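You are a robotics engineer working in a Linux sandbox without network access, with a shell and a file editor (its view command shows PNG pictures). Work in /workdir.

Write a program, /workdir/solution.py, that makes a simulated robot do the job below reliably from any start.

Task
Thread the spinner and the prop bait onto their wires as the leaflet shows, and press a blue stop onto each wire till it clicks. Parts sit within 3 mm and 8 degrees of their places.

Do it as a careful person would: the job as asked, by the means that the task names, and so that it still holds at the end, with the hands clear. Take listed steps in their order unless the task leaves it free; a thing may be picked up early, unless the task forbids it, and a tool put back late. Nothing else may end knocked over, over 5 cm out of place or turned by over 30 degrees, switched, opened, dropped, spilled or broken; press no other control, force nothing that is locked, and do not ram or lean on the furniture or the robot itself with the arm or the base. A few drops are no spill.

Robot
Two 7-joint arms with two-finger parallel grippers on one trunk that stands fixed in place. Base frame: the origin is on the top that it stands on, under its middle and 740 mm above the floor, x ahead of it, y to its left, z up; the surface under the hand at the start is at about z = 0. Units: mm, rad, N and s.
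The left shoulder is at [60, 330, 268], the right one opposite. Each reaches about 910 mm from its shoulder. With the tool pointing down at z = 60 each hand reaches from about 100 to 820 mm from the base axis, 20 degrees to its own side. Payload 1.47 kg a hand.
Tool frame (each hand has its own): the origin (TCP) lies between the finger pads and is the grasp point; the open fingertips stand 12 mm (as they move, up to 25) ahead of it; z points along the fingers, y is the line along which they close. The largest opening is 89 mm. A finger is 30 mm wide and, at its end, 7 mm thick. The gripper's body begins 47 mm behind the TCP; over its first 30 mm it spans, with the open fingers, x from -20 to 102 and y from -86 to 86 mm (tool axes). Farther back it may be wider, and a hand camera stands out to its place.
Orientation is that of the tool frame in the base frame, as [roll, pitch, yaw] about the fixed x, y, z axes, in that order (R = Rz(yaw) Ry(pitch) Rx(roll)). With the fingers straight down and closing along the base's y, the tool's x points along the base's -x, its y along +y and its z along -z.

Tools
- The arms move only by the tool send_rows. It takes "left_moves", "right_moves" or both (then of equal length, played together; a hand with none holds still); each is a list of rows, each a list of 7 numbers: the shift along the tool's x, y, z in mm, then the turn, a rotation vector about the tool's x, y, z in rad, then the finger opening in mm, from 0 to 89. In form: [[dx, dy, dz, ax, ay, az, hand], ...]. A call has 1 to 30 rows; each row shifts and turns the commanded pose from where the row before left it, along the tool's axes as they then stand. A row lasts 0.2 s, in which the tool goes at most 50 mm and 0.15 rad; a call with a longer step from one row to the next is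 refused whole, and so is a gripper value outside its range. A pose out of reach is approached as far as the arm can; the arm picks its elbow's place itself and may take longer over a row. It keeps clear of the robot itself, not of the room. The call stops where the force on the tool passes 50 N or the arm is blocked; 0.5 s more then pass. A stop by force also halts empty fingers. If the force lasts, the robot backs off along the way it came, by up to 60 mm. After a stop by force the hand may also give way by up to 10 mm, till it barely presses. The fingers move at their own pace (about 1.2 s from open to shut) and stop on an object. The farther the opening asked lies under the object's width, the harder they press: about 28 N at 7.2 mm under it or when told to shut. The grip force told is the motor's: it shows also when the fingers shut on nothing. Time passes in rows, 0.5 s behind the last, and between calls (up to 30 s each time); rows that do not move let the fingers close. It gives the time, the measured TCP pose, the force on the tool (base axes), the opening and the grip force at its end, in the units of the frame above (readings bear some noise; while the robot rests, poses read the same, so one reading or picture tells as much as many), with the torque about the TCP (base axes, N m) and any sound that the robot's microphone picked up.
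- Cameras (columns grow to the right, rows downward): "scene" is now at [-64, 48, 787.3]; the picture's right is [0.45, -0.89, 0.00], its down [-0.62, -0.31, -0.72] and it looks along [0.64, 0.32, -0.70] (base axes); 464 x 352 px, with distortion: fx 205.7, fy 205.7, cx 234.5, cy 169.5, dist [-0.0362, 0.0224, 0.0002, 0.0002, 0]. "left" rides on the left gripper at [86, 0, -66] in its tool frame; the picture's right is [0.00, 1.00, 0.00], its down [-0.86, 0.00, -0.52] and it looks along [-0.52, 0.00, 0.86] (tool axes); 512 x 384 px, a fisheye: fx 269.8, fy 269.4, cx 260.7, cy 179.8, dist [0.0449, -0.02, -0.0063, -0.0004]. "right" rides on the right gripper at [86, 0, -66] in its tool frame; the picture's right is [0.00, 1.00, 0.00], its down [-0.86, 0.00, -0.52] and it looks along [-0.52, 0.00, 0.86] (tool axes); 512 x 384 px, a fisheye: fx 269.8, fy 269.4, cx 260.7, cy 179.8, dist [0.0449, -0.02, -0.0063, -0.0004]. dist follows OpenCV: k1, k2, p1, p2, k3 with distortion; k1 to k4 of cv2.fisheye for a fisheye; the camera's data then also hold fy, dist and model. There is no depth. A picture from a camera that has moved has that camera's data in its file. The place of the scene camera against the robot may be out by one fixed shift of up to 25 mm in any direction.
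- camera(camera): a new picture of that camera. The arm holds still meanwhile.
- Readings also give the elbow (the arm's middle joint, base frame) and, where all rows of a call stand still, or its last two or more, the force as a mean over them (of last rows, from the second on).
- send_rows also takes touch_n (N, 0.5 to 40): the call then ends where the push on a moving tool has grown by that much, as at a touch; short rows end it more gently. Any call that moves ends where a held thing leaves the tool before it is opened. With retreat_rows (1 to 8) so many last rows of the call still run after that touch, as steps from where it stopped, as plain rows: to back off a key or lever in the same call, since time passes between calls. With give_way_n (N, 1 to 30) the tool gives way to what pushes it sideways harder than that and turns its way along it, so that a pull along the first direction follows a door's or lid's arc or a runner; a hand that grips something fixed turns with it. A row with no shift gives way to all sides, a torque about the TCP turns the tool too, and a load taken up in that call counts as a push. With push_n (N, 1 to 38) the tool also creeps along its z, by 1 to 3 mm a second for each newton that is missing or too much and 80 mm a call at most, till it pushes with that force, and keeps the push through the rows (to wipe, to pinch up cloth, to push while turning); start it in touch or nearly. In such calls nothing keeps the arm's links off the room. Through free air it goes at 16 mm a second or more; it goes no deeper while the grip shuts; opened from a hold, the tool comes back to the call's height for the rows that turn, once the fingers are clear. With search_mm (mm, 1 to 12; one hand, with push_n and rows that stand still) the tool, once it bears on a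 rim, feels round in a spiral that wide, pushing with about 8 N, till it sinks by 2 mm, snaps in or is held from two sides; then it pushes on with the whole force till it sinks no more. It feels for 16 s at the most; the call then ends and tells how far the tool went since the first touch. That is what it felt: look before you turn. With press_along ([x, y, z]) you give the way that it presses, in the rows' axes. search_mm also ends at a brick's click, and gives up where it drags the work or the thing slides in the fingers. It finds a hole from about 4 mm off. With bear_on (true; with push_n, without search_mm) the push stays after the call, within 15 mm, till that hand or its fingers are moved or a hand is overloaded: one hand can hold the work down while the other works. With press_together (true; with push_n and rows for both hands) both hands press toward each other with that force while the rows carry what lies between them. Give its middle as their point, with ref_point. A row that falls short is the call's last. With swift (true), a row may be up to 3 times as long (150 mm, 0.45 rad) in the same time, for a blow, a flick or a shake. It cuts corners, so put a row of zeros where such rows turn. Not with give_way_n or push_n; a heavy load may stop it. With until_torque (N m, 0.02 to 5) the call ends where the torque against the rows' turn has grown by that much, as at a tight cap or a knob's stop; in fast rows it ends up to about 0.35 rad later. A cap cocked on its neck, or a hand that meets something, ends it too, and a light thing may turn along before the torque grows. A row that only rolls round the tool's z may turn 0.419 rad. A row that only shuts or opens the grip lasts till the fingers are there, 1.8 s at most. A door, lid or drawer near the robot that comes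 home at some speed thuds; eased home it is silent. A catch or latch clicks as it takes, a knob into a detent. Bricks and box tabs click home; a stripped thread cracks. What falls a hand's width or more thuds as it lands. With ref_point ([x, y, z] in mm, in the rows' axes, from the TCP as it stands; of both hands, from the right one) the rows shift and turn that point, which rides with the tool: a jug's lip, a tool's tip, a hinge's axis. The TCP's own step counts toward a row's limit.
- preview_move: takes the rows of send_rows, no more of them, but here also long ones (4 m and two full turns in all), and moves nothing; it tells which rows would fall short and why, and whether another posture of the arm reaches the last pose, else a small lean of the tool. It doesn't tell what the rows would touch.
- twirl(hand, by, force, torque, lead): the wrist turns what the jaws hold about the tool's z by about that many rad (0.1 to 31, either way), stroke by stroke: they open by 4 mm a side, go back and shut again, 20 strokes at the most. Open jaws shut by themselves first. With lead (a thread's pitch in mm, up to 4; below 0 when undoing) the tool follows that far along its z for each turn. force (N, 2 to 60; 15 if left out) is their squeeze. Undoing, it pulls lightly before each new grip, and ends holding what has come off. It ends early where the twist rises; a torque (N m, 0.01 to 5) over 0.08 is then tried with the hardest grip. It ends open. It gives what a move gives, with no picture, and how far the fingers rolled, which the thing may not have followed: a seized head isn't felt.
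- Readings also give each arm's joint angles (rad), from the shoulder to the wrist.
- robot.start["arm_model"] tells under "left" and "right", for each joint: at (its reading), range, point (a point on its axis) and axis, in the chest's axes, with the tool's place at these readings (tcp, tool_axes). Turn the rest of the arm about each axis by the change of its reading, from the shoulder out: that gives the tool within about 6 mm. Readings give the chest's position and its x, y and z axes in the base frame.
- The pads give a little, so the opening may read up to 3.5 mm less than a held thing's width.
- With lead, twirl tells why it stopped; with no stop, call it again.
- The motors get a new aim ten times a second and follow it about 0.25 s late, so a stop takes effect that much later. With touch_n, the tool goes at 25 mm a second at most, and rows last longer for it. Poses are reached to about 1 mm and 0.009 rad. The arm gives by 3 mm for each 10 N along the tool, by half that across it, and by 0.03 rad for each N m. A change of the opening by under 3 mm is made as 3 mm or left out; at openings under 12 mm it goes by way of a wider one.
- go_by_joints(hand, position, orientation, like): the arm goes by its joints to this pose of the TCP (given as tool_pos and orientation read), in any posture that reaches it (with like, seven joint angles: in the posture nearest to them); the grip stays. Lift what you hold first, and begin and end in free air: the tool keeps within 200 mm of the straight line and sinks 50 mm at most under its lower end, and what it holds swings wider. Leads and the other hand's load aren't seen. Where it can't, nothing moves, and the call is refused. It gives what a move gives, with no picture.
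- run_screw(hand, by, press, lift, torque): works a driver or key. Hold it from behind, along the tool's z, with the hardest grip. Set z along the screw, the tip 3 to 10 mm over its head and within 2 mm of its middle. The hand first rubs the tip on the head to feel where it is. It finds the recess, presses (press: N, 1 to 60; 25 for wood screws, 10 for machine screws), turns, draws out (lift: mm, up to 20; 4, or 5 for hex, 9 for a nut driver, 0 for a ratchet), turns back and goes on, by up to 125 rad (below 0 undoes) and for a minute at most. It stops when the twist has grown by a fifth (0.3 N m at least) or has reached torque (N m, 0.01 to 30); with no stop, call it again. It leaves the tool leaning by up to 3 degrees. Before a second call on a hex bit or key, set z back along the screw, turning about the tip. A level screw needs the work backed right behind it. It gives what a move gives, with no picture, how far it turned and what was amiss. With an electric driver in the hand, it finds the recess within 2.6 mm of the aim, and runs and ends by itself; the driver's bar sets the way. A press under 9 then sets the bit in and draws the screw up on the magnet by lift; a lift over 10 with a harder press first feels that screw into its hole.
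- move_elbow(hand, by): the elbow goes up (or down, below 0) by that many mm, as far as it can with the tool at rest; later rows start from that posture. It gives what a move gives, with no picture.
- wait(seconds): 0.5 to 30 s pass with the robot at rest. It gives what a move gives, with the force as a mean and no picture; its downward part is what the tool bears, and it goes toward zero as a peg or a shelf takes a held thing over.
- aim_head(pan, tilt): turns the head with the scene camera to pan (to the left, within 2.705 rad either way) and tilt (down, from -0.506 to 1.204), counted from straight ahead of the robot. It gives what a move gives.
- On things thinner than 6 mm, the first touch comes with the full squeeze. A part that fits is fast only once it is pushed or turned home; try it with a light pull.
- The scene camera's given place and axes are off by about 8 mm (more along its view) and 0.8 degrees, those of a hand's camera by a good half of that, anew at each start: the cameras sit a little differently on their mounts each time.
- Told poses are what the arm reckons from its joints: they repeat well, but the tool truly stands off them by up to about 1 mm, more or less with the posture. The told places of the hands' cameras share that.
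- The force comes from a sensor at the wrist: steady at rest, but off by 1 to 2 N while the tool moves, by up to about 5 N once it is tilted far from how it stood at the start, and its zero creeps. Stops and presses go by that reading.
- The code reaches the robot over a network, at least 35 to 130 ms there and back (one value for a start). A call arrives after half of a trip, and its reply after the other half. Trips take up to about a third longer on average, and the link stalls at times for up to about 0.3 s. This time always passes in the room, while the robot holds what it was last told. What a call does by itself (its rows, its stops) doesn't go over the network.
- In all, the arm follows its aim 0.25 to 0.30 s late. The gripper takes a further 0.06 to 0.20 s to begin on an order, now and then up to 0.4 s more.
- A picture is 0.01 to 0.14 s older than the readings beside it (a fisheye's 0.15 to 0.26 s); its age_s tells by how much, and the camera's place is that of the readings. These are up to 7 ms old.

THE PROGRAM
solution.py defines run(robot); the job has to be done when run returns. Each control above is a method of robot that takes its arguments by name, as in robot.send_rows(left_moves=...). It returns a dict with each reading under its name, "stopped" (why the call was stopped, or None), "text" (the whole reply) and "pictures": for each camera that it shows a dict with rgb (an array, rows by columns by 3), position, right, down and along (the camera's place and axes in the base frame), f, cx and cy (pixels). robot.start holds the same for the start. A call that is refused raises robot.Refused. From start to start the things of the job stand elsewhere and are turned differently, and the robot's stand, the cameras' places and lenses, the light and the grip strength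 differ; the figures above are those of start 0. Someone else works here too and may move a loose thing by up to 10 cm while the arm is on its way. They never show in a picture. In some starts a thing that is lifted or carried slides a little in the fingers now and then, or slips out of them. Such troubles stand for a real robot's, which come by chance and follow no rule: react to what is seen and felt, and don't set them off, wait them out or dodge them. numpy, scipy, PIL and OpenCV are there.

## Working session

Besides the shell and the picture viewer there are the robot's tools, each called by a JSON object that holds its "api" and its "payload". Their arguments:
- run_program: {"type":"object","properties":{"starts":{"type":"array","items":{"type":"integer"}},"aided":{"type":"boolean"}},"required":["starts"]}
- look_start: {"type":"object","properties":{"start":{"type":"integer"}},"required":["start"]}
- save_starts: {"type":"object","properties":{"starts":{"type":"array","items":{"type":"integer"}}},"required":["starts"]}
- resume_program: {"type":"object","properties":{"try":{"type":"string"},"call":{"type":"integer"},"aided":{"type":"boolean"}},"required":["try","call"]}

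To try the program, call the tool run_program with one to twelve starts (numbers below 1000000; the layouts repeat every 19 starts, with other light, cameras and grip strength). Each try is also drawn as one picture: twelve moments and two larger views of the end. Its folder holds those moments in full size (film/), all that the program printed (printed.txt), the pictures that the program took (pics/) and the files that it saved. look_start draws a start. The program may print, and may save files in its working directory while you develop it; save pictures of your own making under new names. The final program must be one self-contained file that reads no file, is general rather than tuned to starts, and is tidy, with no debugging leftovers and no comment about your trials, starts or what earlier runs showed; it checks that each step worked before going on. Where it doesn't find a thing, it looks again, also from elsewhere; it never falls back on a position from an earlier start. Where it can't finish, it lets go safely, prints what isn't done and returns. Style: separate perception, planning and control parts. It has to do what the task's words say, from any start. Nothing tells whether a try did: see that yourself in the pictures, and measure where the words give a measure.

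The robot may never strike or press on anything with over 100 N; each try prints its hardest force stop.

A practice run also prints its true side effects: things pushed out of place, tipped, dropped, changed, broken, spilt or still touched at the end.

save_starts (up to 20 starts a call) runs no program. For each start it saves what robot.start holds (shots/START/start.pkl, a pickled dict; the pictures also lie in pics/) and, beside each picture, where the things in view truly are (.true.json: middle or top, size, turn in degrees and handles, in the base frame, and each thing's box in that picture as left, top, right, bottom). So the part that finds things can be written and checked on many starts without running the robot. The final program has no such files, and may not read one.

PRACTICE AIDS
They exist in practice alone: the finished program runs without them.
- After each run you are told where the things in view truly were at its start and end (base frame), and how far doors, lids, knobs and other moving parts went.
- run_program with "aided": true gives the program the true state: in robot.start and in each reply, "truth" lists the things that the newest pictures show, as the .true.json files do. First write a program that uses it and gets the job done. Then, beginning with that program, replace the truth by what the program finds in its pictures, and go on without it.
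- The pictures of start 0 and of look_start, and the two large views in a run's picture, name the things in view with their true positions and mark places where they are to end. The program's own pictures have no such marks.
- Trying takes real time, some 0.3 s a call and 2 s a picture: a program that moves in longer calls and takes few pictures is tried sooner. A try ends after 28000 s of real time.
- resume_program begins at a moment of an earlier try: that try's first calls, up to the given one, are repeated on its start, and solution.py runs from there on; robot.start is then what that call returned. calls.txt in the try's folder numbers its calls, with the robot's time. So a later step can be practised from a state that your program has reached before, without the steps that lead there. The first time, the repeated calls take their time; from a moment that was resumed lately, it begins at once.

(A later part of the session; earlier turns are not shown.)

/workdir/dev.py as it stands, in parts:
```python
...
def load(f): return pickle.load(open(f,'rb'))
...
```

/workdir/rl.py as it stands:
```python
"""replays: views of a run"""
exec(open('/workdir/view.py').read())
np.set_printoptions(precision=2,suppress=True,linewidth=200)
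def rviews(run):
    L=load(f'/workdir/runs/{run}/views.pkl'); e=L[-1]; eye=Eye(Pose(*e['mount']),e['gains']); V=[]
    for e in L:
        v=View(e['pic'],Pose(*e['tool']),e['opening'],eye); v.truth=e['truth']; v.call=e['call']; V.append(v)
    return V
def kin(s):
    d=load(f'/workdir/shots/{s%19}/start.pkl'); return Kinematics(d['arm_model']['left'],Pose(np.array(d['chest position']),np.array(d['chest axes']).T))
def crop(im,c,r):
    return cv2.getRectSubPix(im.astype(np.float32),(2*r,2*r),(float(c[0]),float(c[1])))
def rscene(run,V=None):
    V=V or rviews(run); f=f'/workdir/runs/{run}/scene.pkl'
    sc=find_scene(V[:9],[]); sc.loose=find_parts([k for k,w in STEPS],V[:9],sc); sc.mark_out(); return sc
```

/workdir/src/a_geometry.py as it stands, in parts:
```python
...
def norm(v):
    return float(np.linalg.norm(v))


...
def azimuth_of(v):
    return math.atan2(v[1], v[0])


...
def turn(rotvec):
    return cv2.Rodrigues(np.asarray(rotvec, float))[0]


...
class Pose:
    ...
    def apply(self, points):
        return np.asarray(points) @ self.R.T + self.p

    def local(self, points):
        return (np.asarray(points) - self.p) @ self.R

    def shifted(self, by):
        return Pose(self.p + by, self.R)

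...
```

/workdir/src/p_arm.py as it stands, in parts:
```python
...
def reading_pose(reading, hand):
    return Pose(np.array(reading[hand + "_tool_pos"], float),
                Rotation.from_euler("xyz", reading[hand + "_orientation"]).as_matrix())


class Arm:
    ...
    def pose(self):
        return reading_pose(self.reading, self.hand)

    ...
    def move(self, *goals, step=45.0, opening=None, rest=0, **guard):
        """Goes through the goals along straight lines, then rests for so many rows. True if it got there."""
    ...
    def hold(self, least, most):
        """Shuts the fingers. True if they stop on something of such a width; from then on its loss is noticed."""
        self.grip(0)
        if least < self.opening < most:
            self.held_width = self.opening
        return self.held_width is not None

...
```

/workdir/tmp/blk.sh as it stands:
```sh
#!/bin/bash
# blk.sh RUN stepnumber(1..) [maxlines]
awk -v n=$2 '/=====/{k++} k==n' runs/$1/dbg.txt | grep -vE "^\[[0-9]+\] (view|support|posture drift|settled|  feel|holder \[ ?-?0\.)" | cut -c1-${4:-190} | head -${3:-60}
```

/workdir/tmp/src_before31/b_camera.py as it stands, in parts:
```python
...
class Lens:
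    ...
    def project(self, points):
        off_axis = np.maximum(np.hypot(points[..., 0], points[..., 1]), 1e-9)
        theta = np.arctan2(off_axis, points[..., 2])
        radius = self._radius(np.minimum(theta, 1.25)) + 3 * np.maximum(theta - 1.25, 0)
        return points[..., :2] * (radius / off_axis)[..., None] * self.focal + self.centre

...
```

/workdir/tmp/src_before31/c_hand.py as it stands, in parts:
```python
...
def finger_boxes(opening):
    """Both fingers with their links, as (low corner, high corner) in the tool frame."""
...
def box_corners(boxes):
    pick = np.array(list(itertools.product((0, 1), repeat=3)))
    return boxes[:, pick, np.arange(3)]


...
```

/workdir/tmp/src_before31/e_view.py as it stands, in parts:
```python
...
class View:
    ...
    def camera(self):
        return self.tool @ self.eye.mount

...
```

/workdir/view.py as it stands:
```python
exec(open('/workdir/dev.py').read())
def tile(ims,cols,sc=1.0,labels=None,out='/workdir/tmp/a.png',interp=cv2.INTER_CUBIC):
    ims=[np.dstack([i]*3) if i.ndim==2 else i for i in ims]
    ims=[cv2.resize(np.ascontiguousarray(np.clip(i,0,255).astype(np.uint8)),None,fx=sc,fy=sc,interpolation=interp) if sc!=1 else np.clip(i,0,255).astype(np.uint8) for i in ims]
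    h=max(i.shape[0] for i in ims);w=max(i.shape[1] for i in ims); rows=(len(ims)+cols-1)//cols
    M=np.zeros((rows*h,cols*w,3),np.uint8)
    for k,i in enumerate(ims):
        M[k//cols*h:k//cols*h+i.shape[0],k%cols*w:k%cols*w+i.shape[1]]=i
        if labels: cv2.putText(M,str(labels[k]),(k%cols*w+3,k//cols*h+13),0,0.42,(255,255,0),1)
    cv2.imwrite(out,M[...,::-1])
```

```bash
cd /workdir && for s in 5 25 28; do echo "## $s"; bash tmp/blk.sh 031_start$s 1 40; done
```

```text
## 5
[30] ===== propeller prop bait 35.9
[30] grasp [458.4 205.7  26. ] az 45 lean 34 Lt 34 pad [-11.2   0.   21. ] z 7  op 24.5 [ 0.5 -0.3  0.2  2.4 -0.6  1.1  1.8]
[39] again propeller [458.6 205.3  26.2] [-0. -0.  1.] 1.03 2
[45] closed 10.3 [ 0.3  0.2 -0.2]
[46] load [-0.1 -0.1  0. ]
[47] load [-0.1 -0.1 -0.1]
[48] in hand -0.0 score 123 next 86
[48] thread plan 13 45 51.83783783783784 [ 0.8 -0.3 -0.7  2.3 -0.7  0.5  0.9]
[48] low way [array([456.8, 202.9,  85.6]), array([514.3, 201.4,  75.8]), array([568.4, 200. ,  66.5]), array([568.4, 200. , 222.5])]
[52] in hand 0.2 score 307 next 186
[57] enter True [  0.9   0.8 -13.6] [-0.3  0.  -0.3]
[61] seated 14.7 [-0.6  0.  -0.4]
[67] on wire propeller 13
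[67] shows 199 1.0 0.66
[67] askew 44.6
## 25
[30] ===== propeller prop bait 35.6
[30] grasp [461.1 189.2  26.8] az -133 lean 25 Lt 34 pad [-10.7   0.   20.5] z 7  op 24.5 [-0.2  0.1  0.3  1.8  0.3  1.5 -2.3]
[40] again propeller [463.1 190.1  25.8] [ 0. -0.  1.] 1.03 2
[44] closed 10.5 [ 0.1 -0.6  0.1]
[45] load [ 0.  -0.2 -0.5]
[46] load [-0.1 -0.3 -0.4]
[47] in hand 0.2 score 189 next 109
[47] thread plan -13 -180 122.86486486486487 [-0.2  0.2  0.1  1.9  0.2  0.8 -0.5]
[47] low way [array([461.2, 188.1,  85.4]), array([542.5, 226.6,  73.6]), array([591.8, 250. ,  66.5]), array([591.8, 250. , 222.5])]
[51] in hand -0.0 score 336 next 192
[55] enter True [ -0.5  -0.2 -14.1] [ 1.3  1.  -0.6]
[61] seated 85.9 [1.6 0.4 0.8]
[67] on wire propeller 6
[67] shows 215 1.0 1.1
[67] askew 18.7
## 28
[31] ===== propeller prop bait 37.5
[31] grasp [458.7 204.7  26. ] az 45 lean 34 Lt 34 pad [-11.2   0.   21. ] z 7  op 24.5 [ 0.5 -0.3  0.2  2.4 -0.6  1.1  1.8]
[40] again propeller [459.4 204.2  25.8] [0. 0. 1.] 1.02 2
[46] closed 10.5 [-0.1 -0.   0.1]
[47] load [-0.1 -0.2 -0.2]
[48] load [ 0.  -0.5 -0.2]
[49] in hand 0.2 score 127 next 82
[49] thread plan 32 45 51.83783783783784 [ 0.2 -0.2 -0.1  2.3 -0.7  0.6  1.1]
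[49] low way [array([457.2, 201.5,  84.8]), array([541.3, 219.3,  73.8]), array([594.7, 230.5,  66.9]), array([594.7, 230.5, 222.9])]
[53] in hand -0.0 score 300 next 167
[59] enter True [  0.5   0.4 -12.6] [ 0.2  0.  -1.1]
[63] seated 14.4 [-2.5 -0.3 -0.3]
[69] on wire propeller 32
[69] shows 212 1.0 0.83
[69] askew 44.7
```

```bash
cd /workdir && cat > tmp/t62.py <<'EOF'
exec(open('/workdir/rl.py').read())
for run in ('031_start24','031_start40'):
    VV=load(f'runs/{run}/views.pkl'); last=None
    for i,v in enumerate(VV):
        T=[(np.round(t['centre']).tolist(),t.get('tilt')) for t in v['truth'] or [] if t['name']=='red bead']
        if T!=last: print(run,i,v['call'],np.round(v['tool'][0]),T)
        last=T
EOF
python3 tmp/t62.py; bash tmp/blk.sh 031_start24 6 30; grep -n "again red\|grasp \[73" runs/031_start5/dbg.txt | head
```

```text
031_start24 0 4 [402. 504. 274.] [([322.0, 199.0, 7.0], 0), ([736.0, 433.0, 24.0], 0)]
031_start24 49 243 [302. 258.  80.] [([322.0, 199.0, 7.0], 0), ([1021.0, 410.0, 7.0], 93)]
031_start24 51 254 [319. 206.  65.] [([322.0, 198.0, 42.0], 0), ([1021.0, 410.0, 7.0], 93)]
031_start24 52 256 [416. 297.  66.] [([421.0, 290.0, 43.0], 0), ([1021.0, 410.0, 7.0], 93)]
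031_start24 53 258 [456. 335.  66.] [([462.0, 329.0, 43.0], 0), ([1021.0, 410.0, 7.0], 93)]
031_start24 54 273 [524. 408. 221.] [([548.0, 318.0, 116.0], 0), ([1021.0, 410.0, 7.0], 93)]
031_start40 0 5 [402. 504. 274.] [([422.0, 141.0, 19.0], 0), ([704.0, 617.0, 19.0], 0)]
031_start40 49 244 [697. 612.  76.] [([422.0, 141.0, 19.0], 0), ([704.0, 618.0, 54.0], 1)]
031_start40 50 246 [598. 460.  68.] [([422.0, 141.0, 19.0], 0), ([606.0, 466.0, 45.0], 1)]
031_start40 51 248 [568. 414.  66.] [([422.0, 141.0, 19.0], 0), ([576.0, 419.0, 43.0], 1)]
031_start40 52 260 [673. 262. 223.] [([422.0, 141.0, 19.0], 0), ([627.0, 363.0, 116.0], 0)]
031_start40 56 285 [449. 184.  92.] [([645.0, 54.0, 10.0], 87), ([627.0, 363.0, 116.0], 0)]
[213] ===== red bead spinner 370.5
[213] grasp [735.3 432.7  24. ] az -6 lean 46 Lt 46 pad [-11.3   0.   21.2] z 7  op 28.2 [-1.4  0.3  1.2  2.1  0.   0.1 -0.4]
[222] again red bead [735.6 432.8  23.5] [-0.  0.  1.] 1.04 2
[228] closed 13.3 [-0.  -0.5 -0.4]
[229] load [-0.8  0.1 -5.7]
[230] MISSED 13.3
[232] grasp [321.5 199.6   7. ] az -72 lean 46 Lt 46 pad [-11.3   0.   21.2] z 7  op 28.2 [-0.6 -0.3  0.   2.6 -2.3 -1.3  0.9]
[245] again red bead [321.8 199.2   6.6] [-0.  0.  1.] 1.04 2
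[251] closed 13.3 [-0.1 -0.6  0.3]
[252] load [-0.1  0.  -0.1]
[253] load [ 0.1 -0.1 -0.1]
[254] in hand 0.4 score 161 next 115
[254] thread plan -43 60 109.0 [-0.6  0.3 -0.   1.9 -2.2 -1.1  1.3]
[254] low way [array([319.5, 206.3,  66.1]), array([416.3, 297. ,  66.1]), array([456.4, 334.7,  66.1]), array([456.4, 334.7, 222.1])]
[258] in hand -0.2 score 282 next 195
[264] enter True [  0.3  -0.2 -15.4] [0.1 0.2 0.2]
[269] seated 0.3 [0.  0.6 0.8]
[275] on wire red bead -31
[275] shows 120 1.0 1.03
174:[221] grasp [734.6 432.6  24. ] az 24 lean 46 Lt 46 pad [-11.3   0.   21.2] z 7  op 28.2 [-0.8  0.2  0.7  2.1 -1.1  0.3  1.2]
178:[231] again red bead [735.1 432.5  22.4] [-0.  0.  1.] 1.05 2
187:[251] again red bead [320.9 197.8   4.2] [-0.  0.  1.] 1.02 2
211:[281] no grasp [735.1 432.5  24. ] [-0.  0.  1.]
217:[316] again red bead [735.1 434.2  25.1] [0.9 0.2 0.4] -0.07 5
228:[344] again red bead [938.3 432.4   4.9] [0.9 0.5 0. ] 1.04 3
234:[351] again red bead [938.6 432.4   4.3] [0.9 0.5 0. ] 1.03 5
250:[406] again red bead [548.  449.3   6.5] [ 0.9  0.5 -0.1] 1.04 6
256:[413] again red bead [547.7 449.3   6.7] [ 0.9  0.5 -0.1] 1.03 8
```

View /workdir/runs/031_start40/film.png

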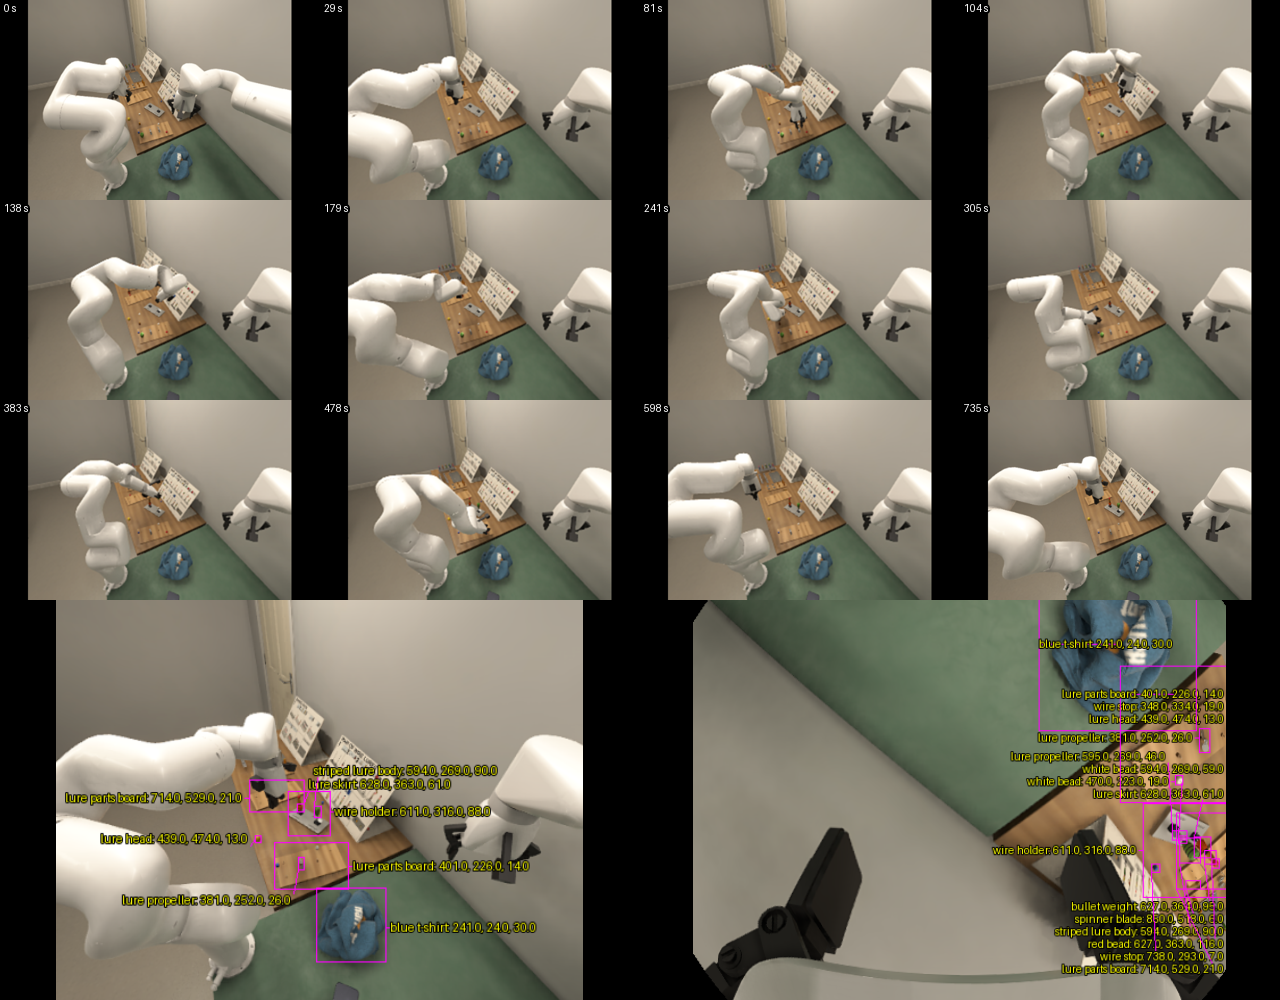

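```bash
cd /workdir && cat view.py; cat > tmp/t63.py <<'EOF'
exec(open('/workdir/rl.py').read())
V=rviews('031_start24'); ims=[]
for v in V:
    if 215<v.call<312:
        c=v.project(np.array([[736,433,24.]]))[0]
        if 30<c[0]<480 and 30<c[1]<350 and norm(v.camera.p-[736,433,24])<260: ims.append(cv2.resize(crop(v.picture['rgb'],c,45),(360,360),interpolation=cv2.INTER_CUBIC).clip(0,255).astype(np.uint8)); print(v.call)
tile(ims[:8],4)
EOF
python3 tmp/t63.py; python3 tmp/calls.py 031_start24 224 232; sed -n 1,190p src/d_zfixtures.py
```

```text
exec(open('/workdir/dev.py').read())
def tile(ims,cols,sc=1.0,labels=None,out='/workdir/tmp/a.png',interp=cv2.INTER_CUBIC):
    ims=[np.dstack([i]*3) if i.ndim==2 else i for i in ims]
    ims=[cv2.resize(np.ascontiguousarray(np.clip(i,0,255).astype(np.uint8)),None,fx=sc,fy=sc,interpolation=interp) if sc!=1 else np.clip(i,0,255).astype(np.uint8) for i in ims]
    h=max(i.shape[0] for i in ims);w=max(i.shape[1] for i in ims); rows=(len(ims)+cols-1)//cols
    M=np.zeros((rows*h,cols*w,3),np.uint8)
    for k,i in enumerate(ims):
        M[k//cols*h:k//cols*h+i.shape[0],k%cols*w:k%cols*w+i.shape[1]]=i
        if labels: cv2.putText(M,str(labels[k]),(k%cols*w+3,k//cols*h+13),0,0.42,(255,255,0),1)
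    cv2.imwrite(out,M[...,::-1])
220
222
285
290
295
305
310
224 send_rows (4, array([-7.6,  0. ,  7.3]), 28.2)  t 386.4 [728.8 433.4  71.3] [-0.7  0.8  0.5  2.  -0.  -0.3 -0.5] op 28.5 0.0  
225 send_rows (3, array([-0.4, -0.1, -0.5]), 28.2)  t 387.7 [727.4 433.9  71.3] [-0.7  0.8  0.5  2.  -0.  -0.3 -0.5] op 28.5 0.1  
226 send_rows (3, array([0.6, 0.2, 0.6]), 28.2)  t 389.0 [728.7 433.4  71.2] [-0.7  0.8  0.5  2.  -0.  -0.3 -0.5] op 28.5 0.1  
227 send_rows (7, array([-17.6,   0. ,  17. ]), 28.2) {'touch_n': 4} t 391.0 [728.4 433.   46.6] [-0.7  0.8  0.5  2.  -0.  -0.3 -0.5] op 28.5 0.0  
228 send_rows (1, array([0., 0., 0.]), 0.0)  t 392.5 [728.2 433.1  46.4] [-0.6  0.8  0.5  2.  -0.  -0.3 -0.5] op 13.3 27.8  
229 send_rows (3, array([ 4.3, -0. , -4.2]), 0.0)  t 393.8 [727.9 433.8  51. ] [-0.7  0.8  0.5  2.  -0.  -0.3 -0.5] op 13.3 28.3  
230 send_rows (2, array([-4.3,  0. ,  4.2]), 0.0)  t 394.9 [728.7 433.7  46.6] [-0.6  0.8  0.5  2.  -0.  -0.3 -0.5] op 13.3 28.5  
231 send_rows (1, array([0., 0., 0.]), 28.2)  t 396.1 [728.8 433.7  46.7] [-0.6  0.8  0.5  2.  -0.  -0.3 -0.5] op 28.1 0.0  
232 send_rows (4, array([ 25. ,  -0.1, -24.5]), 28.2)  t 397.6 [728.3 433.6  81.5] [-0.7  0.7  0.5  2.  -0.  -0.2 -0.5] op 28.1 0.0  


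def grid_points(xs, ys, zs):
    return np.stack(np.meshgrid(xs, ys, zs), -1).reshape(-1, 3).astype(float)


def slab_points(half_length, half_width, top, cell=2.5):
    return grid_points(np.linspace(-half_length, half_length, int(2 * half_length / cell) + 1),
                       np.linspace(-half_width, half_width, int(2 * half_width / cell) + 1), [top])


@dataclass(frozen=True)
class Wire:
    name: str
    offset: float       # along the holder
    tip: float


SPINNER, PROP_BAIT = WIRES = Wire("spinner", -50, 162), Wire("prop bait", 50, 176)
STEPS = ((PROPELLER, PROP_BAIT), (SKIRT, SPINNER), (WHITE_BEAD, PROP_BAIT), (BULLET, SPINNER), (BODY, PROP_BAIT),
         (RED_BEAD, SPINNER), (RED_BEAD, PROP_BAIT), (BLADE, SPINNER), (HEAD, PROP_BAIT), (WHITE_BEAD, SPINNER),
         (PROPELLER, PROP_BAIT), (STOP, SPINNER), (STOP, PROP_BAIT))
STOP_DEPTH = 7.0        # how far a stop reaches down over its wire's tip


@dataclass(frozen=True)
class Holder:
    """The wires' plate. Its x runs from the spinner's wire to the prop bait's; the labels lie toward -y."""
    pose: Pose
    HALF = (90.0, 40.0)
    TOP = 14.0
    SEAT = 40.0

    @property
    def yaw(self):
        return azimuth_of(self.pose.R[:, 0])

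    def on_wire(self, wire, z):
        return self.pose.apply([wire.offset, 0.0, 0.0]) + np.multiply.outer(z, UP)

    def covers(self, places, margin=0.0):
        return (np.abs(self.pose.local(places)[..., :2]) < np.add(self.HALF, margin)).all(-1)

    def plate(self, margin, z=TOP):
        """The corners of the plate's outline at this height."""
        corners = np.array([(1, 1), (-1, 1), (-1, -1), (1, -1)]) * np.add(self.HALF, margin)
        return self.pose.apply(np.column_stack([corners, np.full(4, z)]))

    @property
    def fittings(self):
        """Convex shapes round the clamps, the wires and the labels."""
        shapes = (grid_points((-13, 13), (-11, 11), (self.TOP, 31)), lathe((30, 6.5), (self.SEAT + 1, 6.5)),
                  grid_points((-22, 22), (-33, -24), [self.TOP]))
        return [self.pose.apply(shape + [wire.offset, 0, 0]) for wire in WIRES for shape in shapes]

    def wire_points(self, wire):
        return self.on_wire(wire, np.arange(self.SEAT - 10, wire.tip + 1, 2.0))

    @property
    def points(self):
        clamps = [slab_points(13, 10, z) + [wire.offset, 0, 0] for wire in WIRES for z in (22, 30)]
        return self.pose.apply(np.vstack([slab_points(*self.HALF, self.TOP)] + clamps))


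@dataclass(frozen=True)
class Board:
    """A parts board, x along its length. Each pin is listed as x, y and the greatest height of its boss."""
    pose: Pose
    pins: tuple
    HALF = (125.0, 62.5)
    TOP = 12.0
    PIN_LENGTH = 8.0
    PATTERNS = (((-95, 30, 5), (-95, -30, 5), (-33, 12, 22), (30.5, 30, 5), (30.5, -30, 5), (94, 30, 5), (94, -30, 5)),
                ((-95, 30, 5), (-95, -30, 5), (93, 30, 5), (93, -30, 5), (-29, 0, 8), (32, 0, 8)))

    def covers(self, places, margin=0.0):
        return (np.abs(self.pose.local(places)[..., :2]) < np.add(self.HALF, margin)).all(-1)

    def pin_places(self, z):
        return self.pose.apply(np.array([(x, y, z) for x, y, _ in self.pins], float))

    def bosses_under(self, place):
        """The heights of the bosses within a part's reach of this place."""
        near = np.linalg.norm(self.pin_places(0)[:, :2] - place[:2], axis=1) < 6
        return [boss for (_, _, boss), is_near in zip(self.pins, near) if is_near]

    @property
    def points(self):
        pins = [lathe(*[(self.TOP + z, 4.0 if z <= boss else 0.8) for z in np.arange(1, boss + self.PIN_LENGTH + 1, 2)],
                      around=8) + [x, y, 0] for x, y, boss in self.pins]
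        return self.pose.apply(np.vstack([slab_points(*self.HALF, self.TOP)] + pins))


@dataclass(frozen=True)
class OtherBoard:
    """A board of another job, full of brass spacers that could pass for parts of this one."""
    pose: Pose
    HALF = (114.0, 51.0)

    def covers(self, places):
        return (np.abs(self.pose.local(places)[..., :2]) < self.HALF).all(-1)

    @property
    def points(self):
        x, y = self.HALF
        return self.pose.apply(np.vstack([slab_points(x, y, Board.TOP)] + [
            slab_points(x - 12, y - 14, z, 5.0) for z in (28, 45, 62)]))


@dataclass(frozen=True)
class Leaflet:
    """The standing leaflet. The origin is the middle of its front edge, and y leads in under it."""
    pose: Pose
    HALF_WIDTH = 210.0
    RIDGE = (141.0, 265.0)

    @property
    def faces(self):
        w, (depth, height) = self.HALF_WIDTH + 4, self.RIDGE
        slopes = [[(-w, y, 0), (w, y, 0), (w, depth, height), (-w, depth, height)] for y in (-3, 195)]
        return [self.pose.apply(np.array(corners, float)) for corners in slopes + [
            [(-w, -3, 0), (w, -3, 0), (w, 195, 0), (-w, 195, 0)]]]

    @property
    def points(self):
        x, share, _ = grid_points(np.arange(-self.HALF_WIDTH, self.HALF_WIDTH + 1, 4), np.linspace(0, 1, 76), [0]).T
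        return self.pose.apply(np.column_stack([x, share * self.RIDGE[0], share * self.RIDGE[1]]))


@dataclass
class Scene:
    """All that is known to be on the bench."""
    holder: Holder
    boards: list
    other_board: OtherBoard
    leaflet: Leaflet
    clutter: np.ndarray                             # points on things that have no part in the job
    footprints: np.ndarray = None
    loose: list = field(default_factory=list)       # parts that wait to be threaded
    decoys: list = field(default_factory=list)      # what passed for parts from afar, but not from close by
    stacks: dict = field(default_factory=lambda: {wire: [] for wire in WIRES})      # parts in the holder's frame

    def ground(self, places):
        return np.max([top.TOP * top.covers(places) for top in self.boards + [self.holder]], 0)

    def may_hold_parts(self, place):
        """Not so on the other job's board or beyond it."""
        if self.other_board is None:
            return True
        other = self.other_board.pose.p
        return not self.other_board.covers(place) and (place - other) @ unit(other - self.holder.pose.p) < 60

    def stack_top(self, wire):
        return Holder.SEAT + sum(part.kind.height for part in self.stacks[wire])

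    def seat(self, kind, wire):
        """The height at which the foot of the wire's next part comes to rest."""
        return wire.tip - STOP_DEPTH if kind is STOP else self.stack_top(wire)

    def caught_on(self, part):
        """The wire on which a part hangs, short of its seat; or None."""
        return next((wire for wire in WIRES if part.pose.p[2] > self.stack_top(wire) + 5
                     and cKDTree(part.skin).query(self.holder.wire_points(wire))[0].min() < 3), None)

    def seated(self, kind, wire, yaw):
        return Part(kind, Pose(self.holder.on_wire(wire, self.seat(kind, wire)), turn(UP * yaw)))

    def stack(self, wire, part):
        self.stacks[wire].append(replace(part, pose=self.holder.pose.inverse() @ part.pose))

    def mark_out(self):
        """Notes where the job's things stand, for there the bench is sure to be."""
        self.footprints = np.vstack([thing.points for thing in self.boards + [self.holder]]
                                    + [part.skin for part in self.loose])

    def well_on_bench(self, places):
        middle = (self.footprints.min(0) + self.footprints.max(0)) / 2
        return Delaunay((middle + 0.85 * (self.footprints - middle))[:, :2]).find_simplex(places[:, :2]) >= 0

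    def threaded(self, wires=WIRES):
        return [replace(part, pose=self.holder.pose @ part.pose) for wire in wires for part in self.stacks[wire]]

    def obstacles(self, but=None):
        """Points on everything but one part."""
        things = [self.holder, self.leaflet, self.other_board] + self.boards
        points = [thing.points for thing in things if thing] + [self.clutter]
        points += [self.holder.wire_points(wire) for wire in WIRES]
        points += [part.skin for part in self.loose if part is not but]
        points += [self.holder.pose.apply(part.skin) for wire in WIRES for part in self.stacks[wire] if part is not but]
        return np.vstack(points)
```

View /workdir/tmp/a.png

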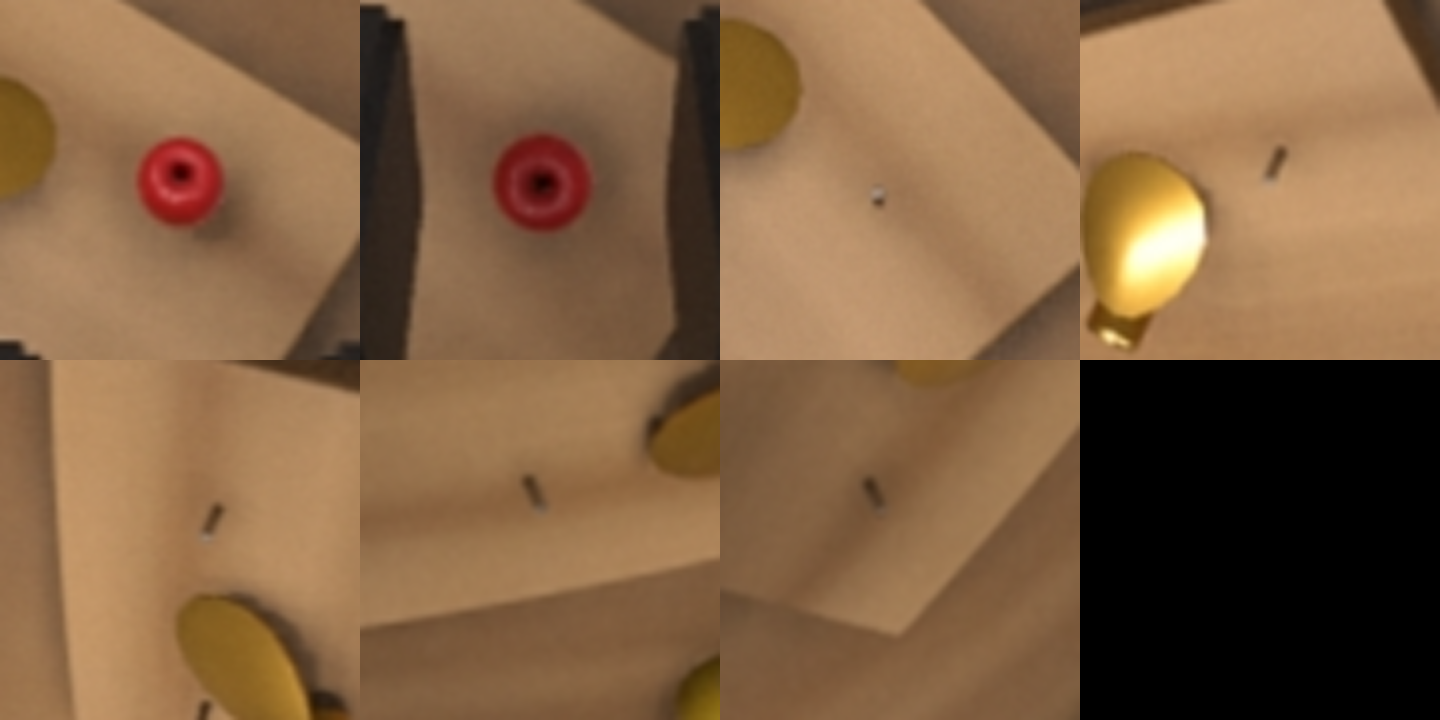

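```bash
cd /workdir && ls runs | cut -c1-3 | uniq -c | tr '\n' ' '; python3 tmp/drops.py $(ls runs | grep -E '^(019|020|021|022|023|030|031)_' | while read r; do [ -f runs/$r/views.pkl ] && echo $r; done) 2>&1 | grep NAT | cut -c1-230
```

```text
      1 002       1 003       1 004       1 005       1 006       1 007       4 008       2 009       8 010       1 011       1 012       1 013       1 014       1 015       1 016       1 017       3 018       1 019       1 020       6 021       8 022      10 023       1 024       1 025       1 026       8 027       1 028       1 029      12 030      12 031 start1 stop | NAT@536 [621, 226, 270]->[646, 211, 6] d=29 tilt 90 | ok 61
start1 stop | NAT@820 [537, 462, 270]->[680, 384, 20] d=163 tilt 90 | ok 95
start12 stop | NAT@782 [501, 342, 272]->[460, 352, 7] d=42 tilt 180 ; NAT@1431 [483, 323, 271]->[452, 311, 7] d=33 tilt 180 ; NAT@1972 [484, 324, 271]->[77, 475, -734] d=434 tilt 90 | ok 565
start4 red bead | NAT@310 [539, 420, 270]->[749, 405, 7] d=210 tilt 93 | ok 78
start6 striped body | NAT@316 [548, 264, 228]->[553, 266, 11] d=5 tilt 83 | ok 58
start11 stop | NAT@960 [504, 503, 160]->[577, 564, 6] d=95 tilt 90 | ok 134
start12 white bead | inj@157 [425, 222, 270]->[295, 123, 7] d=163 tilt 93 ; NAT@283 [469, 469, 49]->[483, 419, 7] d=52 tilt 87 | ok 115
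start12 bullet weight | NAT@406 [752, 581, 67]->? | ok 33
start16 skirt | inj@134 [702, 588, 270]->[665, 649, 15] d=71 tilt 82 ; NAT@378 [544, 339, 191]->[467, 327, 11] d=78 tilt 94 | ok 220
start16 red bead | NAT@1024 [567, 434, 223]->[589, 127, 7] d=308 tilt 90 | ok 67
start8 striped body | NAT@576 [478, 327, 227]->[581, 225, 12] d=145 tilt 88 | ok 89
start18 skirt | NAT@90 [671, 354, 216]->? | ok 182
start5 red bead | NAT@317 [495, 394, 224]->[487, 295, 7] d=99 tilt 180 | ok 52
start5 red bead | NAT@444 [553, 176, 216]->[558, 178, 19] d=6 tilt 180 ; NAT@515 [596, 227, 221]->[473, 216, 19] d=124 tilt 0 | ok 99
start7 skirt | NAT@202 [666, 327, 213]->[732, 268, 20] d=88 tilt 138 | ok 140
start9 head | NAT@365 [616, 431, 65]->[629, 448, 13] d=22 tilt 0 | ok 54
start26 striped body | NAT@332 [514, 273, 86]->[536, 234, 11] d=45 tilt 83 | ok 57
start5 spinner blade | NAT@523 [752, 480, 53]->[751, 467, 18] d=13 tilt 23 | ok 70
start31 bullet weight | NAT@153 [697, 478, 68]->[703, 479, 26] d=6 tilt 0 | ok 56
start38 bullet weight | NAT@183 [751, 448, 82]->[758, 442, 26] d=9 tilt 0 | ok 38
start40 red bead | NAT@278 [415, 147, 66]->[645, 54, 10] d=248 tilt 87 | ok 137
```

```bash
cd /workdir && cat src/d_things.py src/c_hand.py; python3 tmp/calls.py 031_start25 728 738
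```

```text
def lathe(*profile, around=18):
    """Points on a body of revolution about z, from (height, radius) pairs."""
    a = np.linspace(0, 2 * math.pi, around, endpoint=False)
    return np.vstack([np.column_stack([r * np.cos(a), r * np.sin(a), np.full(around, z)]) for z, r in profile])


def leaf(root, tip, width, twist=0.0, taper=0.0, bulge=0.0):
    """Points on an oval blade from its root to its tip."""
    along = (np.array(tip, float) - root) / 2
    across = turn(unit(along) * twist) @ [0.0, width / 2, 0.0]
    normal = unit(np.cross(along, across))
    a = np.linspace(0, 2 * math.pi, 24, endpoint=False)[:, None]
    rim = np.cos(a) * along + np.sin(a) * (1 + taper * np.cos(a)) * across
    return np.vstack([rim, 0.6 * rim[::2] + bulge * normal]) + root + along


@dataclass(frozen=True, eq=False)
class Kind:
    """A kind of part. Its frame has z along the bore, upward as threaded, with the origin at the foot."""
    name: str
    colour: str
    pieces: tuple               # convex pieces in the part's colour
    height: float
    grip_heights: tuple         # where the pads may take it, the best place first
    grip_width: float
    marks: tuple = ()           # convex pieces that are white, grey or black
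    mouths: tuple = (1, -1)     # the ends at which the bore can be seen: top, foot
    either_way_up: bool = False
    yaw_period: float = 0.0     # 0 where the turn about the bore cannot be seen
    winged: bool = False        # the jaws must close across the part's x
    soft: bool = False          # taken from the side it squashes, so it is stood up before it is threaded
    usual_match: float = 0.86   # how well its outline can be expected to fit
    rest_tilts: tuple = (0, 0)  # about the part's y, when it rests on a flat top foot down, and foot up

    @cached_property
    def outline(self):
        return np.vstack(self.pieces + self.marks)

    @cached_property
    def middle(self):
        return (self.outline.min(0) + self.outline.max(0)) / 2

    @cached_property
    def radius(self):
        return float(np.linalg.norm(self.outline - self.middle, axis=1).max())

    @cached_property
    def colour_centre(self):
        """The middle of what shows in the part's colour."""
        sizes = [ConvexHull(piece, qhull_options="QJ").area for piece in self.pieces]
        return np.average([piece.mean(0) for piece in self.pieces], axis=0, weights=sizes)

    @cached_property
    def rims(self):
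        """Points on the rims of a winged part's hub and wings, and the rims' directions there."""
        loops = [lathe((z, HUB_RADIUS), around=10) for z in (0, self.height)] + [wing[:24] for wing in self.pieces[1:]]
        points = np.vstack(loops)
        directions = np.vstack([unit(np.roll(loop, -1, 0) - np.roll(loop, 1, 0)) for loop in loops])
        shown = (np.arange(len(points)) < 20) | (np.hypot(points[:, 0], points[:, 1]) > HUB_RADIUS + 2)
        return points[shown], directions[shown]

    @cached_property
    def skin(self):
        """Points about 2 mm apart all over the part."""
        points = [self.outline]
        for piece in self.pieces + self.marks:
            corners = piece[ConvexHull(piece, qhull_options="QJ").simplices]
            shares = np.random.default_rng(0).dirichlet(np.ones(3), 40)
            points.append((shares @ corners).reshape(-1, 3))
        points = np.vstack(points)
        return points[np.unique(np.round(points / 1.8), axis=0, return_index=True)[1]]


def bead(name, colour, radius):
    shape = lathe(*[(7 + z, radius * math.sqrt(1 - (z / 9.4) ** 2)) for z in (-7, -5, -2.6, 0, 2.6, 5, 7)])
    return Kind(name, colour, (shape,), 14, (7,), 14.2, either_way_up=True)


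MOUTH_RADIUS = 2.4
HUB_RADIUS = 5.5
HUB = lathe((0, HUB_RADIUS), (12, HUB_RADIUS))
RED_BEAD = bead("red bead", "red", 7.1)
WHITE_BEAD = bead("white bead", "plain", 7.5)
STOP = Kind("stop", "blue", (lathe((0, 5.9), (11.5, 5.9), (13.2, 5.3), (14, 4.2)),), 14, (7, 9.5), 12.1, mouths=(-1,))
BULLET = Kind("bullet weight", "brass", (lathe((0, 6.8), (2, 7.2), (14, 7.2), (21, 6.4), (27, 4.9)),),
              27, (12, 17), 14)
HEAD = Kind("head", "yellow", (lathe((0, 11.2), (2, 12.4), (12, 12.5), (17, 11.2), (21.5, 8.8), (25, 5.5)),),
            25, (10, 13, 15.5, 18), 25.2, yaw_period=math.pi,
            marks=tuple(lathe((12, 4), (13.4, 3.6), around=10)[:, [0, 2, 1]] * [1, s, 1] + 10.5 * UP for s in (1, -1)))
BODY = Kind("striped body", "green",
            (lathe((0, 5.5), (8, 8.3), (19, 11.2), (30, 12.5), (42, 12.5), (47, 11.6), (48, 10.3)),), 48, (32, 38), 24.2)
SKIRT = Kind("skirt", "orange", (lathe((0, 4), (3, 12.8), (13, 12.0), (23, 10.0), (31, 7.4)),), 42, (41, 36), 13.8,
             marks=(lathe((31, 6.6), (42, 6.6)),), mouths=(), soft=True, usual_match=0.7)
BLADE = Kind("spinner blade", "brass", (HUB, leaf((5.5, 0, 10), (34, 0, -17.5), 24, taper=0.18, bulge=1.5)),
             12, (6,), 10.5, yaw_period=2 * math.pi, winged=True, rest_tilts=(-0.40, -0.77))
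PROPELLER = Kind("propeller", "plain", (HUB,) + tuple(leaf((5 * s, 0, 6), (27.3 * s, 0, 6), 13.5, 0.55 * s * s, 0.1)
                                                    for s in (1, -1)),
                 12, (7,), 10.5, either_way_up=True, yaw_period=math.pi, winged=True)
KINDS = (RED_BEAD, WHITE_BEAD, STOP, BULLET, HEAD, BODY, SKIRT, BLADE, PROPELLER)


@dataclass(frozen=True, eq=False)
class Part:
    """A part as it was seen: its pose, how much of its outline the pictures bear out, and the fit's cost."""
    kind: Kind
    pose: Pose
    match: float = 1.0
    cost: float = 0.0

    @property
    def middle(self):
        return self.pose.apply(self.kind.middle)

    @property
    def axis(self):
        return self.pose.R[:, 2]

    @cached_property
    def skin(self):
        return self.pose.apply(self.kind.skin)

    @property
    def upright(self):
        return (abs(self.axis[2]) if self.kind.either_way_up else self.axis[2]) > 0.6

    @property
    def inverted(self):
        return self.axis[2] < -0.6 and not self.kind.either_way_up

    @property
    def yaw(self):
        return azimuth_of(self.pose.R[:, 0])

    @property
    def flipped(self):
        return self.pose @ Pose(self.kind.height * UP, turn([math.pi, 0, 0]))

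    @property
    def both_ways(self):
        """The poses in which the part may count as the right way up."""
        return (self.pose, self.flipped) if self.kind.either_way_up else (self.pose,)

# ======================================================================================
# Models of the hand and of the things
# ======================================================================================

CAMERA_PITCH = 0.544
CAMERA_MOUNT = Pose(np.array([86.7, 0.0, -66.65]),
                    turn([0.0, -CAMERA_PITCH, 0.0]) @ turn([0.0, 0.0, math.pi / 2]))
PAD_HALF_WIDTH = 15.0


def tip_reach(opening):
    """How far the fingertips stand ahead of the TCP: they ride on 55 mm links."""
    return math.sqrt(55.0 ** 2 - (opening / 2 - 9.6) ** 2) - 30.0


def finger_boxes(opening):
    """Both fingers with their links, as (low corner, high corner) in the tool frame."""
    y, tip = opening / 2, tip_reach(opening)
    side = [((-15, y, tip - 40), (15, y + 7, tip - 0.7)),
            ((-9, y, tip - 40), (9, y + 14, tip - 11)),
            ((-13, y, tip - 58), (13, y + 30, tip - 38)),
            ((-13, 0, -75), (13, min(y + 53, 86), tip - 56))]
    mirrored = [((lo[0], -hi[1], lo[2]), (hi[0], -lo[1], hi[2])) for lo, hi in side]
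    return np.array(side + mirrored, float)


def finger_outline(opening):
    """Points on the fingers' outline as the hand's camera sees it, and the outline's directions there."""
    y, tip = opening / 2, tip_reach(opening)
    lines = [((10, y, tip - 1.7), (-11, y, tip - 1.7), 8), ((-15, y, tip - 4), (-15, y, tip - 30), 8),
             ((15, y + 6, tip - 2.3), (15, y + 3, tip - 2.3), 3), ((15, y + 7, tip - 9), (15, y + 7, tip - 2), 4)]
    if opening < 60:
        lines.append(((7, y + 14, tip - 27), (7, y + 14, tip - 20), 4))
    points, directions = [], []
    for side, (a, b, count) in itertools.product((1, -1), lines):
        a, b = np.multiply(a, [1, side, 1]), np.multiply(b, [1, side, 1])
        points.append(np.linspace(a, b, count))
        directions.append(np.tile(unit(b - a) * side, (count, 1)))
    return np.vstack(points), np.vstack(directions)


PALM_BOXES = np.array([((-22, -56, -77), (22, 56, -47)),
                       ((-38, -56, -185), (40, 56, -77)),
                       ((-58, -24, -119), (-30, 24, -78)),
                       ((40, -8, -125), (80, 8, -85)),
                       ((70, -18, -102), (112, 18, -62))], float)


def box_corners(boxes):
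    pick = np.array(list(itertools.product((0, 1), repeat=3)))
    return boxes[:, pick, np.arange(3)]


def box_distance(points, boxes):
    """Each point's signed distance from the nearest box."""
    out = np.abs(points[..., None, :] - boxes.mean(1)) - (boxes[:, 1] - boxes[:, 0]) / 2
    return (np.linalg.norm(np.maximum(out, 0), axis=-1) + np.minimum(out.max(-1), 0)).min(-1)
728 send_rows (6, array([  0., 100.,   0.]), 26.1)  t 1181.0 [619.4 225.7 220.3] [ 0.1  0.6  0.6  1.6  1.9 -1.1 -1.3] op 25.7 0.0  
729 camera   t None 0 0 op None None  
730 send_rows (2, array([ 34.4,   0. , -33.2]), 26.1)  t 1182.8 [619.8 226.3 268.8] [ 0.1  0.5  0.6  1.5  1.9 -1.2 -1.4] op 25.7 0.1  
731 go_by_joints  {'position': array([783.1, 171.7, 438.5]), 'like': array([ 0.2,  0.5,  0.4,  1.5,  1. , -0.7, -0.6])} t 1184.8 [783.3 171.4 438. ] [ 0.2  0.5  0.3  1.5  1.1 -0.7 -0.6] op 25.7 0.1  
732 go_by_joints  {'position': array([810.9,  62.5, 475.3]), 'like': array([ 0.3,  0.5,  0.1,  1.4,  0.3, -0.3,  0.1])} t 1186.4 [810.4  63.2 477.8] [ 0.3  0.5  0.1  1.4  0.4 -0.3 -0. ] op 26.9 0.4  
733 go_by_joints  {'position': array([823.1,  87.1, 403.2]), 'like': array([ 0.3,  0.6, -0. ,  1.3, -0.2,  0.2,  0.4])} t 1187.8 [819.1  67.9 424.8] [ 0.3  0.5 -0.   1.4 -0.   0.   0.3] op 27.3 0.1 stopped (left hand): the force on the tool passed its limit  
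734 go_by_joints  {'position': array([750.9, 213.9, 347.4]), 'like': array([ 0.3,  0.4, -0.1,  1.5, -0. ,  0.7,  0.2])} t 1190.0 [751.  213.7 347.4] [ 0.3  0.3 -0.1  1.5 -0.   0.7  0.2] op 28.9 0.0  
735 go_by_joints  {'position': array([682.7, 360.6, 270. ]), 'like': array([ 0.1,  0.6, -0.2,  1.2,  0.1,  1.4, -0.1])} t 1191.6 [682.8 360.4 270. ] [ 0.1  0.6 -0.2  1.2  0.1  1.4 -0.1] op 28.9 0.0  
736 send_rows (1, array([0., 0., 0.]), 0.0)  t 1192.8 [682.6 360.3 269.9] [ 0.1  0.6 -0.2  1.2  0.1  1.4 -0.1] op 0.0 22.8  
737 send_rows (4, array([ 0. ,  0. , 47.8]), 0.0)  t 1194.3 [682.8 360.4 222.2] [ 0.1  0.6 -0.2  1.3  0.1  1.3 -0.1] op 0.0 22.7  
738 camera   t None 0 0 op None None  
```

```bash
cd /workdir && cat tmp/RESUME; cat > tmp/t64.py <<'EOF'
exec(open('/workdir/rl.py').read())
sc=rscene('031_start25'); C=load('runs/031_start25/calls.pkl'); print(sc.leaflet.pose.p, math.degrees(azimuth_of(sc.leaflet.pose.R[:,1])))
for i in (731,732,733,734):
    r=C[i-1][2]; T=reading_pose(r,'left'); print(i,r['left_force'])
    for name,b in (('fingers',finger_boxes(r['left_opening'])),('palm',PALM_BOXES)):
        P=sc.leaflet.pose.local(T.apply(box_corners(b).reshape(-1,3))); print('  ',name,P[P[:,1].argmax()])
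T=reading_pose(C[700][2],'right'); P=sc.leaflet.pose.local(T.apply(box_corners(np.concatenate([PALM_BOXES,finger_boxes(89)])).reshape(-1,3))); print('right',P[P[:,1].argmax()])
print(C[732][2]['text'][:1500])
EOF
python3 tmp/t64.py
cat > tmp/EXP <<'EOF'
def _main(robot):
    arm=Arm(robot,'left'); un=arm.force; print(arm.hold(10,17),arm.opening,arm.force-un)
    start=arm.aim; c=start.apply([-11.3,0,21.2])
    def about(pose,rv): R=turn(rv); return Pose(c+R@(pose.p-c),R@pose.R)
    for k in range(4):
        for z in (2,4,6):
            arm.move(start.shifted(z*UP),rest=2); print(k,z,arm.force-un,arm.opening,arm.pose.p-start.p)
        if (arm.force-un)[2]>-2: break
        arm.move(start,step=4,rest=2); print('back',arm.force-un)
    arm.move(start.shifted(30*UP),rest=2); print(arm.force-un,arm.opening)
EOF
```

```text
def _resume(robot,n,count):
    global find_scene
    job=Job(robot); job.steps_left=list(STEPS[n:]); fs0=find_scene
    def fs(*a):
        sc=fs0(*a)
        for kind,wire in STEPS[:n]: sc.stack(wire,sc.seated(kind,wire,sc.holder.yaw))
        return sc
    find_scene=fs; first=job.first_survey
    def f():
        first(); job.steps_left=job.steps_left[:count]; job.first_seen=[p for p in job.first_seen if p.middle[2]<45]
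    job.first_survey=f; job.run()
[706.49 227.68   0.  ] -44.827586513586496
731 [-2.6, -0.9, 0.3]
   fingers [-15.93 128.11 430.98]
   palm [ 59.93 108.98 448.43]
732 [-5.3, 1.1, 1.7]
   fingers [ 55.59 221.32 469.11]
   palm [117.71 173.77 485.13]
733 [-6.5, 1.6, -1.1]
   fingers [ 34.59 226.25 434.61]
   palm [ 89.5  186.72 476.83]
734 [-1.9, -0.4, 0.0]
   fingers [ 31.54  81.67 382.95]
   palm [-50.87  93.25 462.12]
right [620.44 103.73 393.14]
time: 1187.8
left_tool_pos: [819.1, 67.9, 424.8]
left_orientation: [2.522, -1.094, 0.351]
left_force: [-6.5, 1.6, -1.1]
left_moment: [0.05, -0.12, 0.08]
left_opening: 27.3
left_grip_force: 0.1
left_joint angles: [0.337, 0.548, -0.009, 1.372, -0.031, 0.033, 0.328]
left_elbow: [246.0, 265.0, 491.1]
right_tool_pos: [329.8, -199.2, 349.6]
right_orientation: [-3.141, 0.0, -3.142]
right_force: [-0.3, -1.2, -0.4]
right_moment: [0.18, -0.05, -0.02]
right_opening: 88.9
right_grip_force: 0.1
right_joint angles: [0.585, -0.606, -0.093, 2.231, -0.052, 1.513, -2.63]
right_elbow: [-41.2, -403.0, 538.9]
chest position: [0.0, -0.0, 268.0]
chest axes: [[1.0, 0.0, 0.0], [0.0, 1.0, 0.0], [0.0, 0.0, 1.0]]
head pan, tilt: [0.642, 0.969]
stops so far: 1, the hardest at 50 N
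stopped (left hand): the force on the tool passed its limit at 50 N (the readings are from after the stop); the commanded pose is now the measured one
```

{"api": "resume_program", "payload": {"try": "031_start24", "call": 227, "aided": true}}

```text
start 24: the program ran to its end; ended at 416 s after 18 calls; force stops 0; side effects: wire red13 is still touched; picture: runs/032_start24/film.png
truly, at the start (base frame, mm): wire holder middle [590.0, 292.0, 88.0], turned -32.0 degrees; lure skirt middle [569.0, 438.0, 21.0], turned -130.0 degrees; bullet weight middle [541.0, 517.0, 14.0], turned 86.0 degrees; red bead middle [322.0, 199.0, 7.0], turned 114.0 degrees; spinner blade middle [750.0, 478.0, 18.0], turned -80.0 degrees; white bead middle [460.0, 334.0, 7.0], turned -92.0 degrees; lure propeller middle [415.0, 250.0, 26.0], turned -135.0 degrees; striped lure body middle [470.0, 383.0, 24.0], turned 38.0 degrees; red bead middle [736.0, 433.0, 24.0], turned -62.0 degrees; lure head middle [844.0, 425.0, 13.0], turned 56.0 degrees; lure propeller middle [460.0, 205.0, 26.0], turned -135.0 degrees; wire stop middle [638.0, 628.0, 19.0], turned -116.0 degrees; wire stop middle [476.0, 73.0, 7.0], turned -7.0 degrees; blue t-shirt middle [241.0, 24.0, 30.0], its own corners (two of the hem, then the upper outer ends) [[345.0, 79.0, 3.0], [204.0, 67.0, 2.0], [205.0, 47.0, 14.0], [321.0, -2.0, 1.0]], the middle of its top edge [176.0, -1.0, 5.0], 19% lying open; lure parts board middle [438.0, 226.0, 14.0], turned -135.0 degrees; lure parts board middle [681.0, 519.0, 21.0], turned -129.0 degrees
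truly, at the end (base frame, mm): wire holder middle [590.0, 292.0, 88.0], turned -32.0 degrees; lure skirt middle [548.0, 318.0, 61.0], turned -116.0 degrees; bullet weight middle [548.0, 318.0, 96.0], turned 69.0 degrees; red bead middle [322.0, 199.0, 7.0], turned 114.0 degrees; spinner blade middle [746.0, 478.0, 44.0], turned -90.0 degrees; white bead middle [460.0, 334.0, 7.0], turned -92.0 degrees; lure propeller middle [415.0, 250.0, 26.0], turned -135.0 degrees; white bead middle [633.0, 266.0, 59.0], turned -60.0 degrees; striped lure body middle [633.0, 266.0, 90.0], turned 3.0 degrees; red bead middle [735.0, 433.0, 53.0], turned -63.0 degrees; lure head middle [844.0, 425.0, 13.0], turned 56.0 degrees; lure propeller middle [633.0, 266.0, 46.0], turned -166.0 degrees; wire stop middle [638.0, 628.0, 21.0], turned -117.0 degrees; wire stop middle [476.0, 73.0, 7.0], turned -7.0 degrees; lure parts board middle [681.0, 519.0, 37.0], turned -130.0 degrees; short spacer middle [878.0, 602.0, 24.0], turned -135.0 degrees
True 13.3 [-0.4  0.  -0.1]
0 2 [-0.1 -0.2 -4.2] 13.3 [-0.4  0.  -0.2]
0 4 [-1.1  0.3 -5.7] 13.3 [0.5 0.7 2.2]
0 6 [-0.8  0.5 -5.7] 13.3 [0.4 0.8 3.9]
back [ 0.5 -0.1 -2. ]
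1 2 [-0.1 -0.3 -4.6] 13.3 [0.3 0.3 0.3]
1 4 [-0.8 -0.2 -5.8] 13.3 [0.2 0.1 1.4]
1 6 [-0.7  0.  -5.7] 13.3 [0.3 0.6 3.9]
back [1.9 0.3 1. ]
2 2 [2.6 0.5 0.8] 13.3 [0.1 0.  0.3]
2 4 [-0.1 -0.4 -3.4] 13.3 [-1.3 -0.6  0.4]
2 6 [-0.1 -0.8 -5.6] 13.3 [-0.7  0.3  3. ]
back [-2.7 -0.8 -0.1]
3 2 [ 1.6  0.2 -1.3] 13.3 [0.  0.3 0.4]
3 4 [-0.5 -0.6 -4.2] 13.3 [-1.5 -0.6  0.7]
3 6 [-0.8  0.3 -5.6] 13.3 [-0.5  0.5  3. ]
back [-1.3 -0.4  1.8]
[-1.5  1.2 -6. ] 13.3
```

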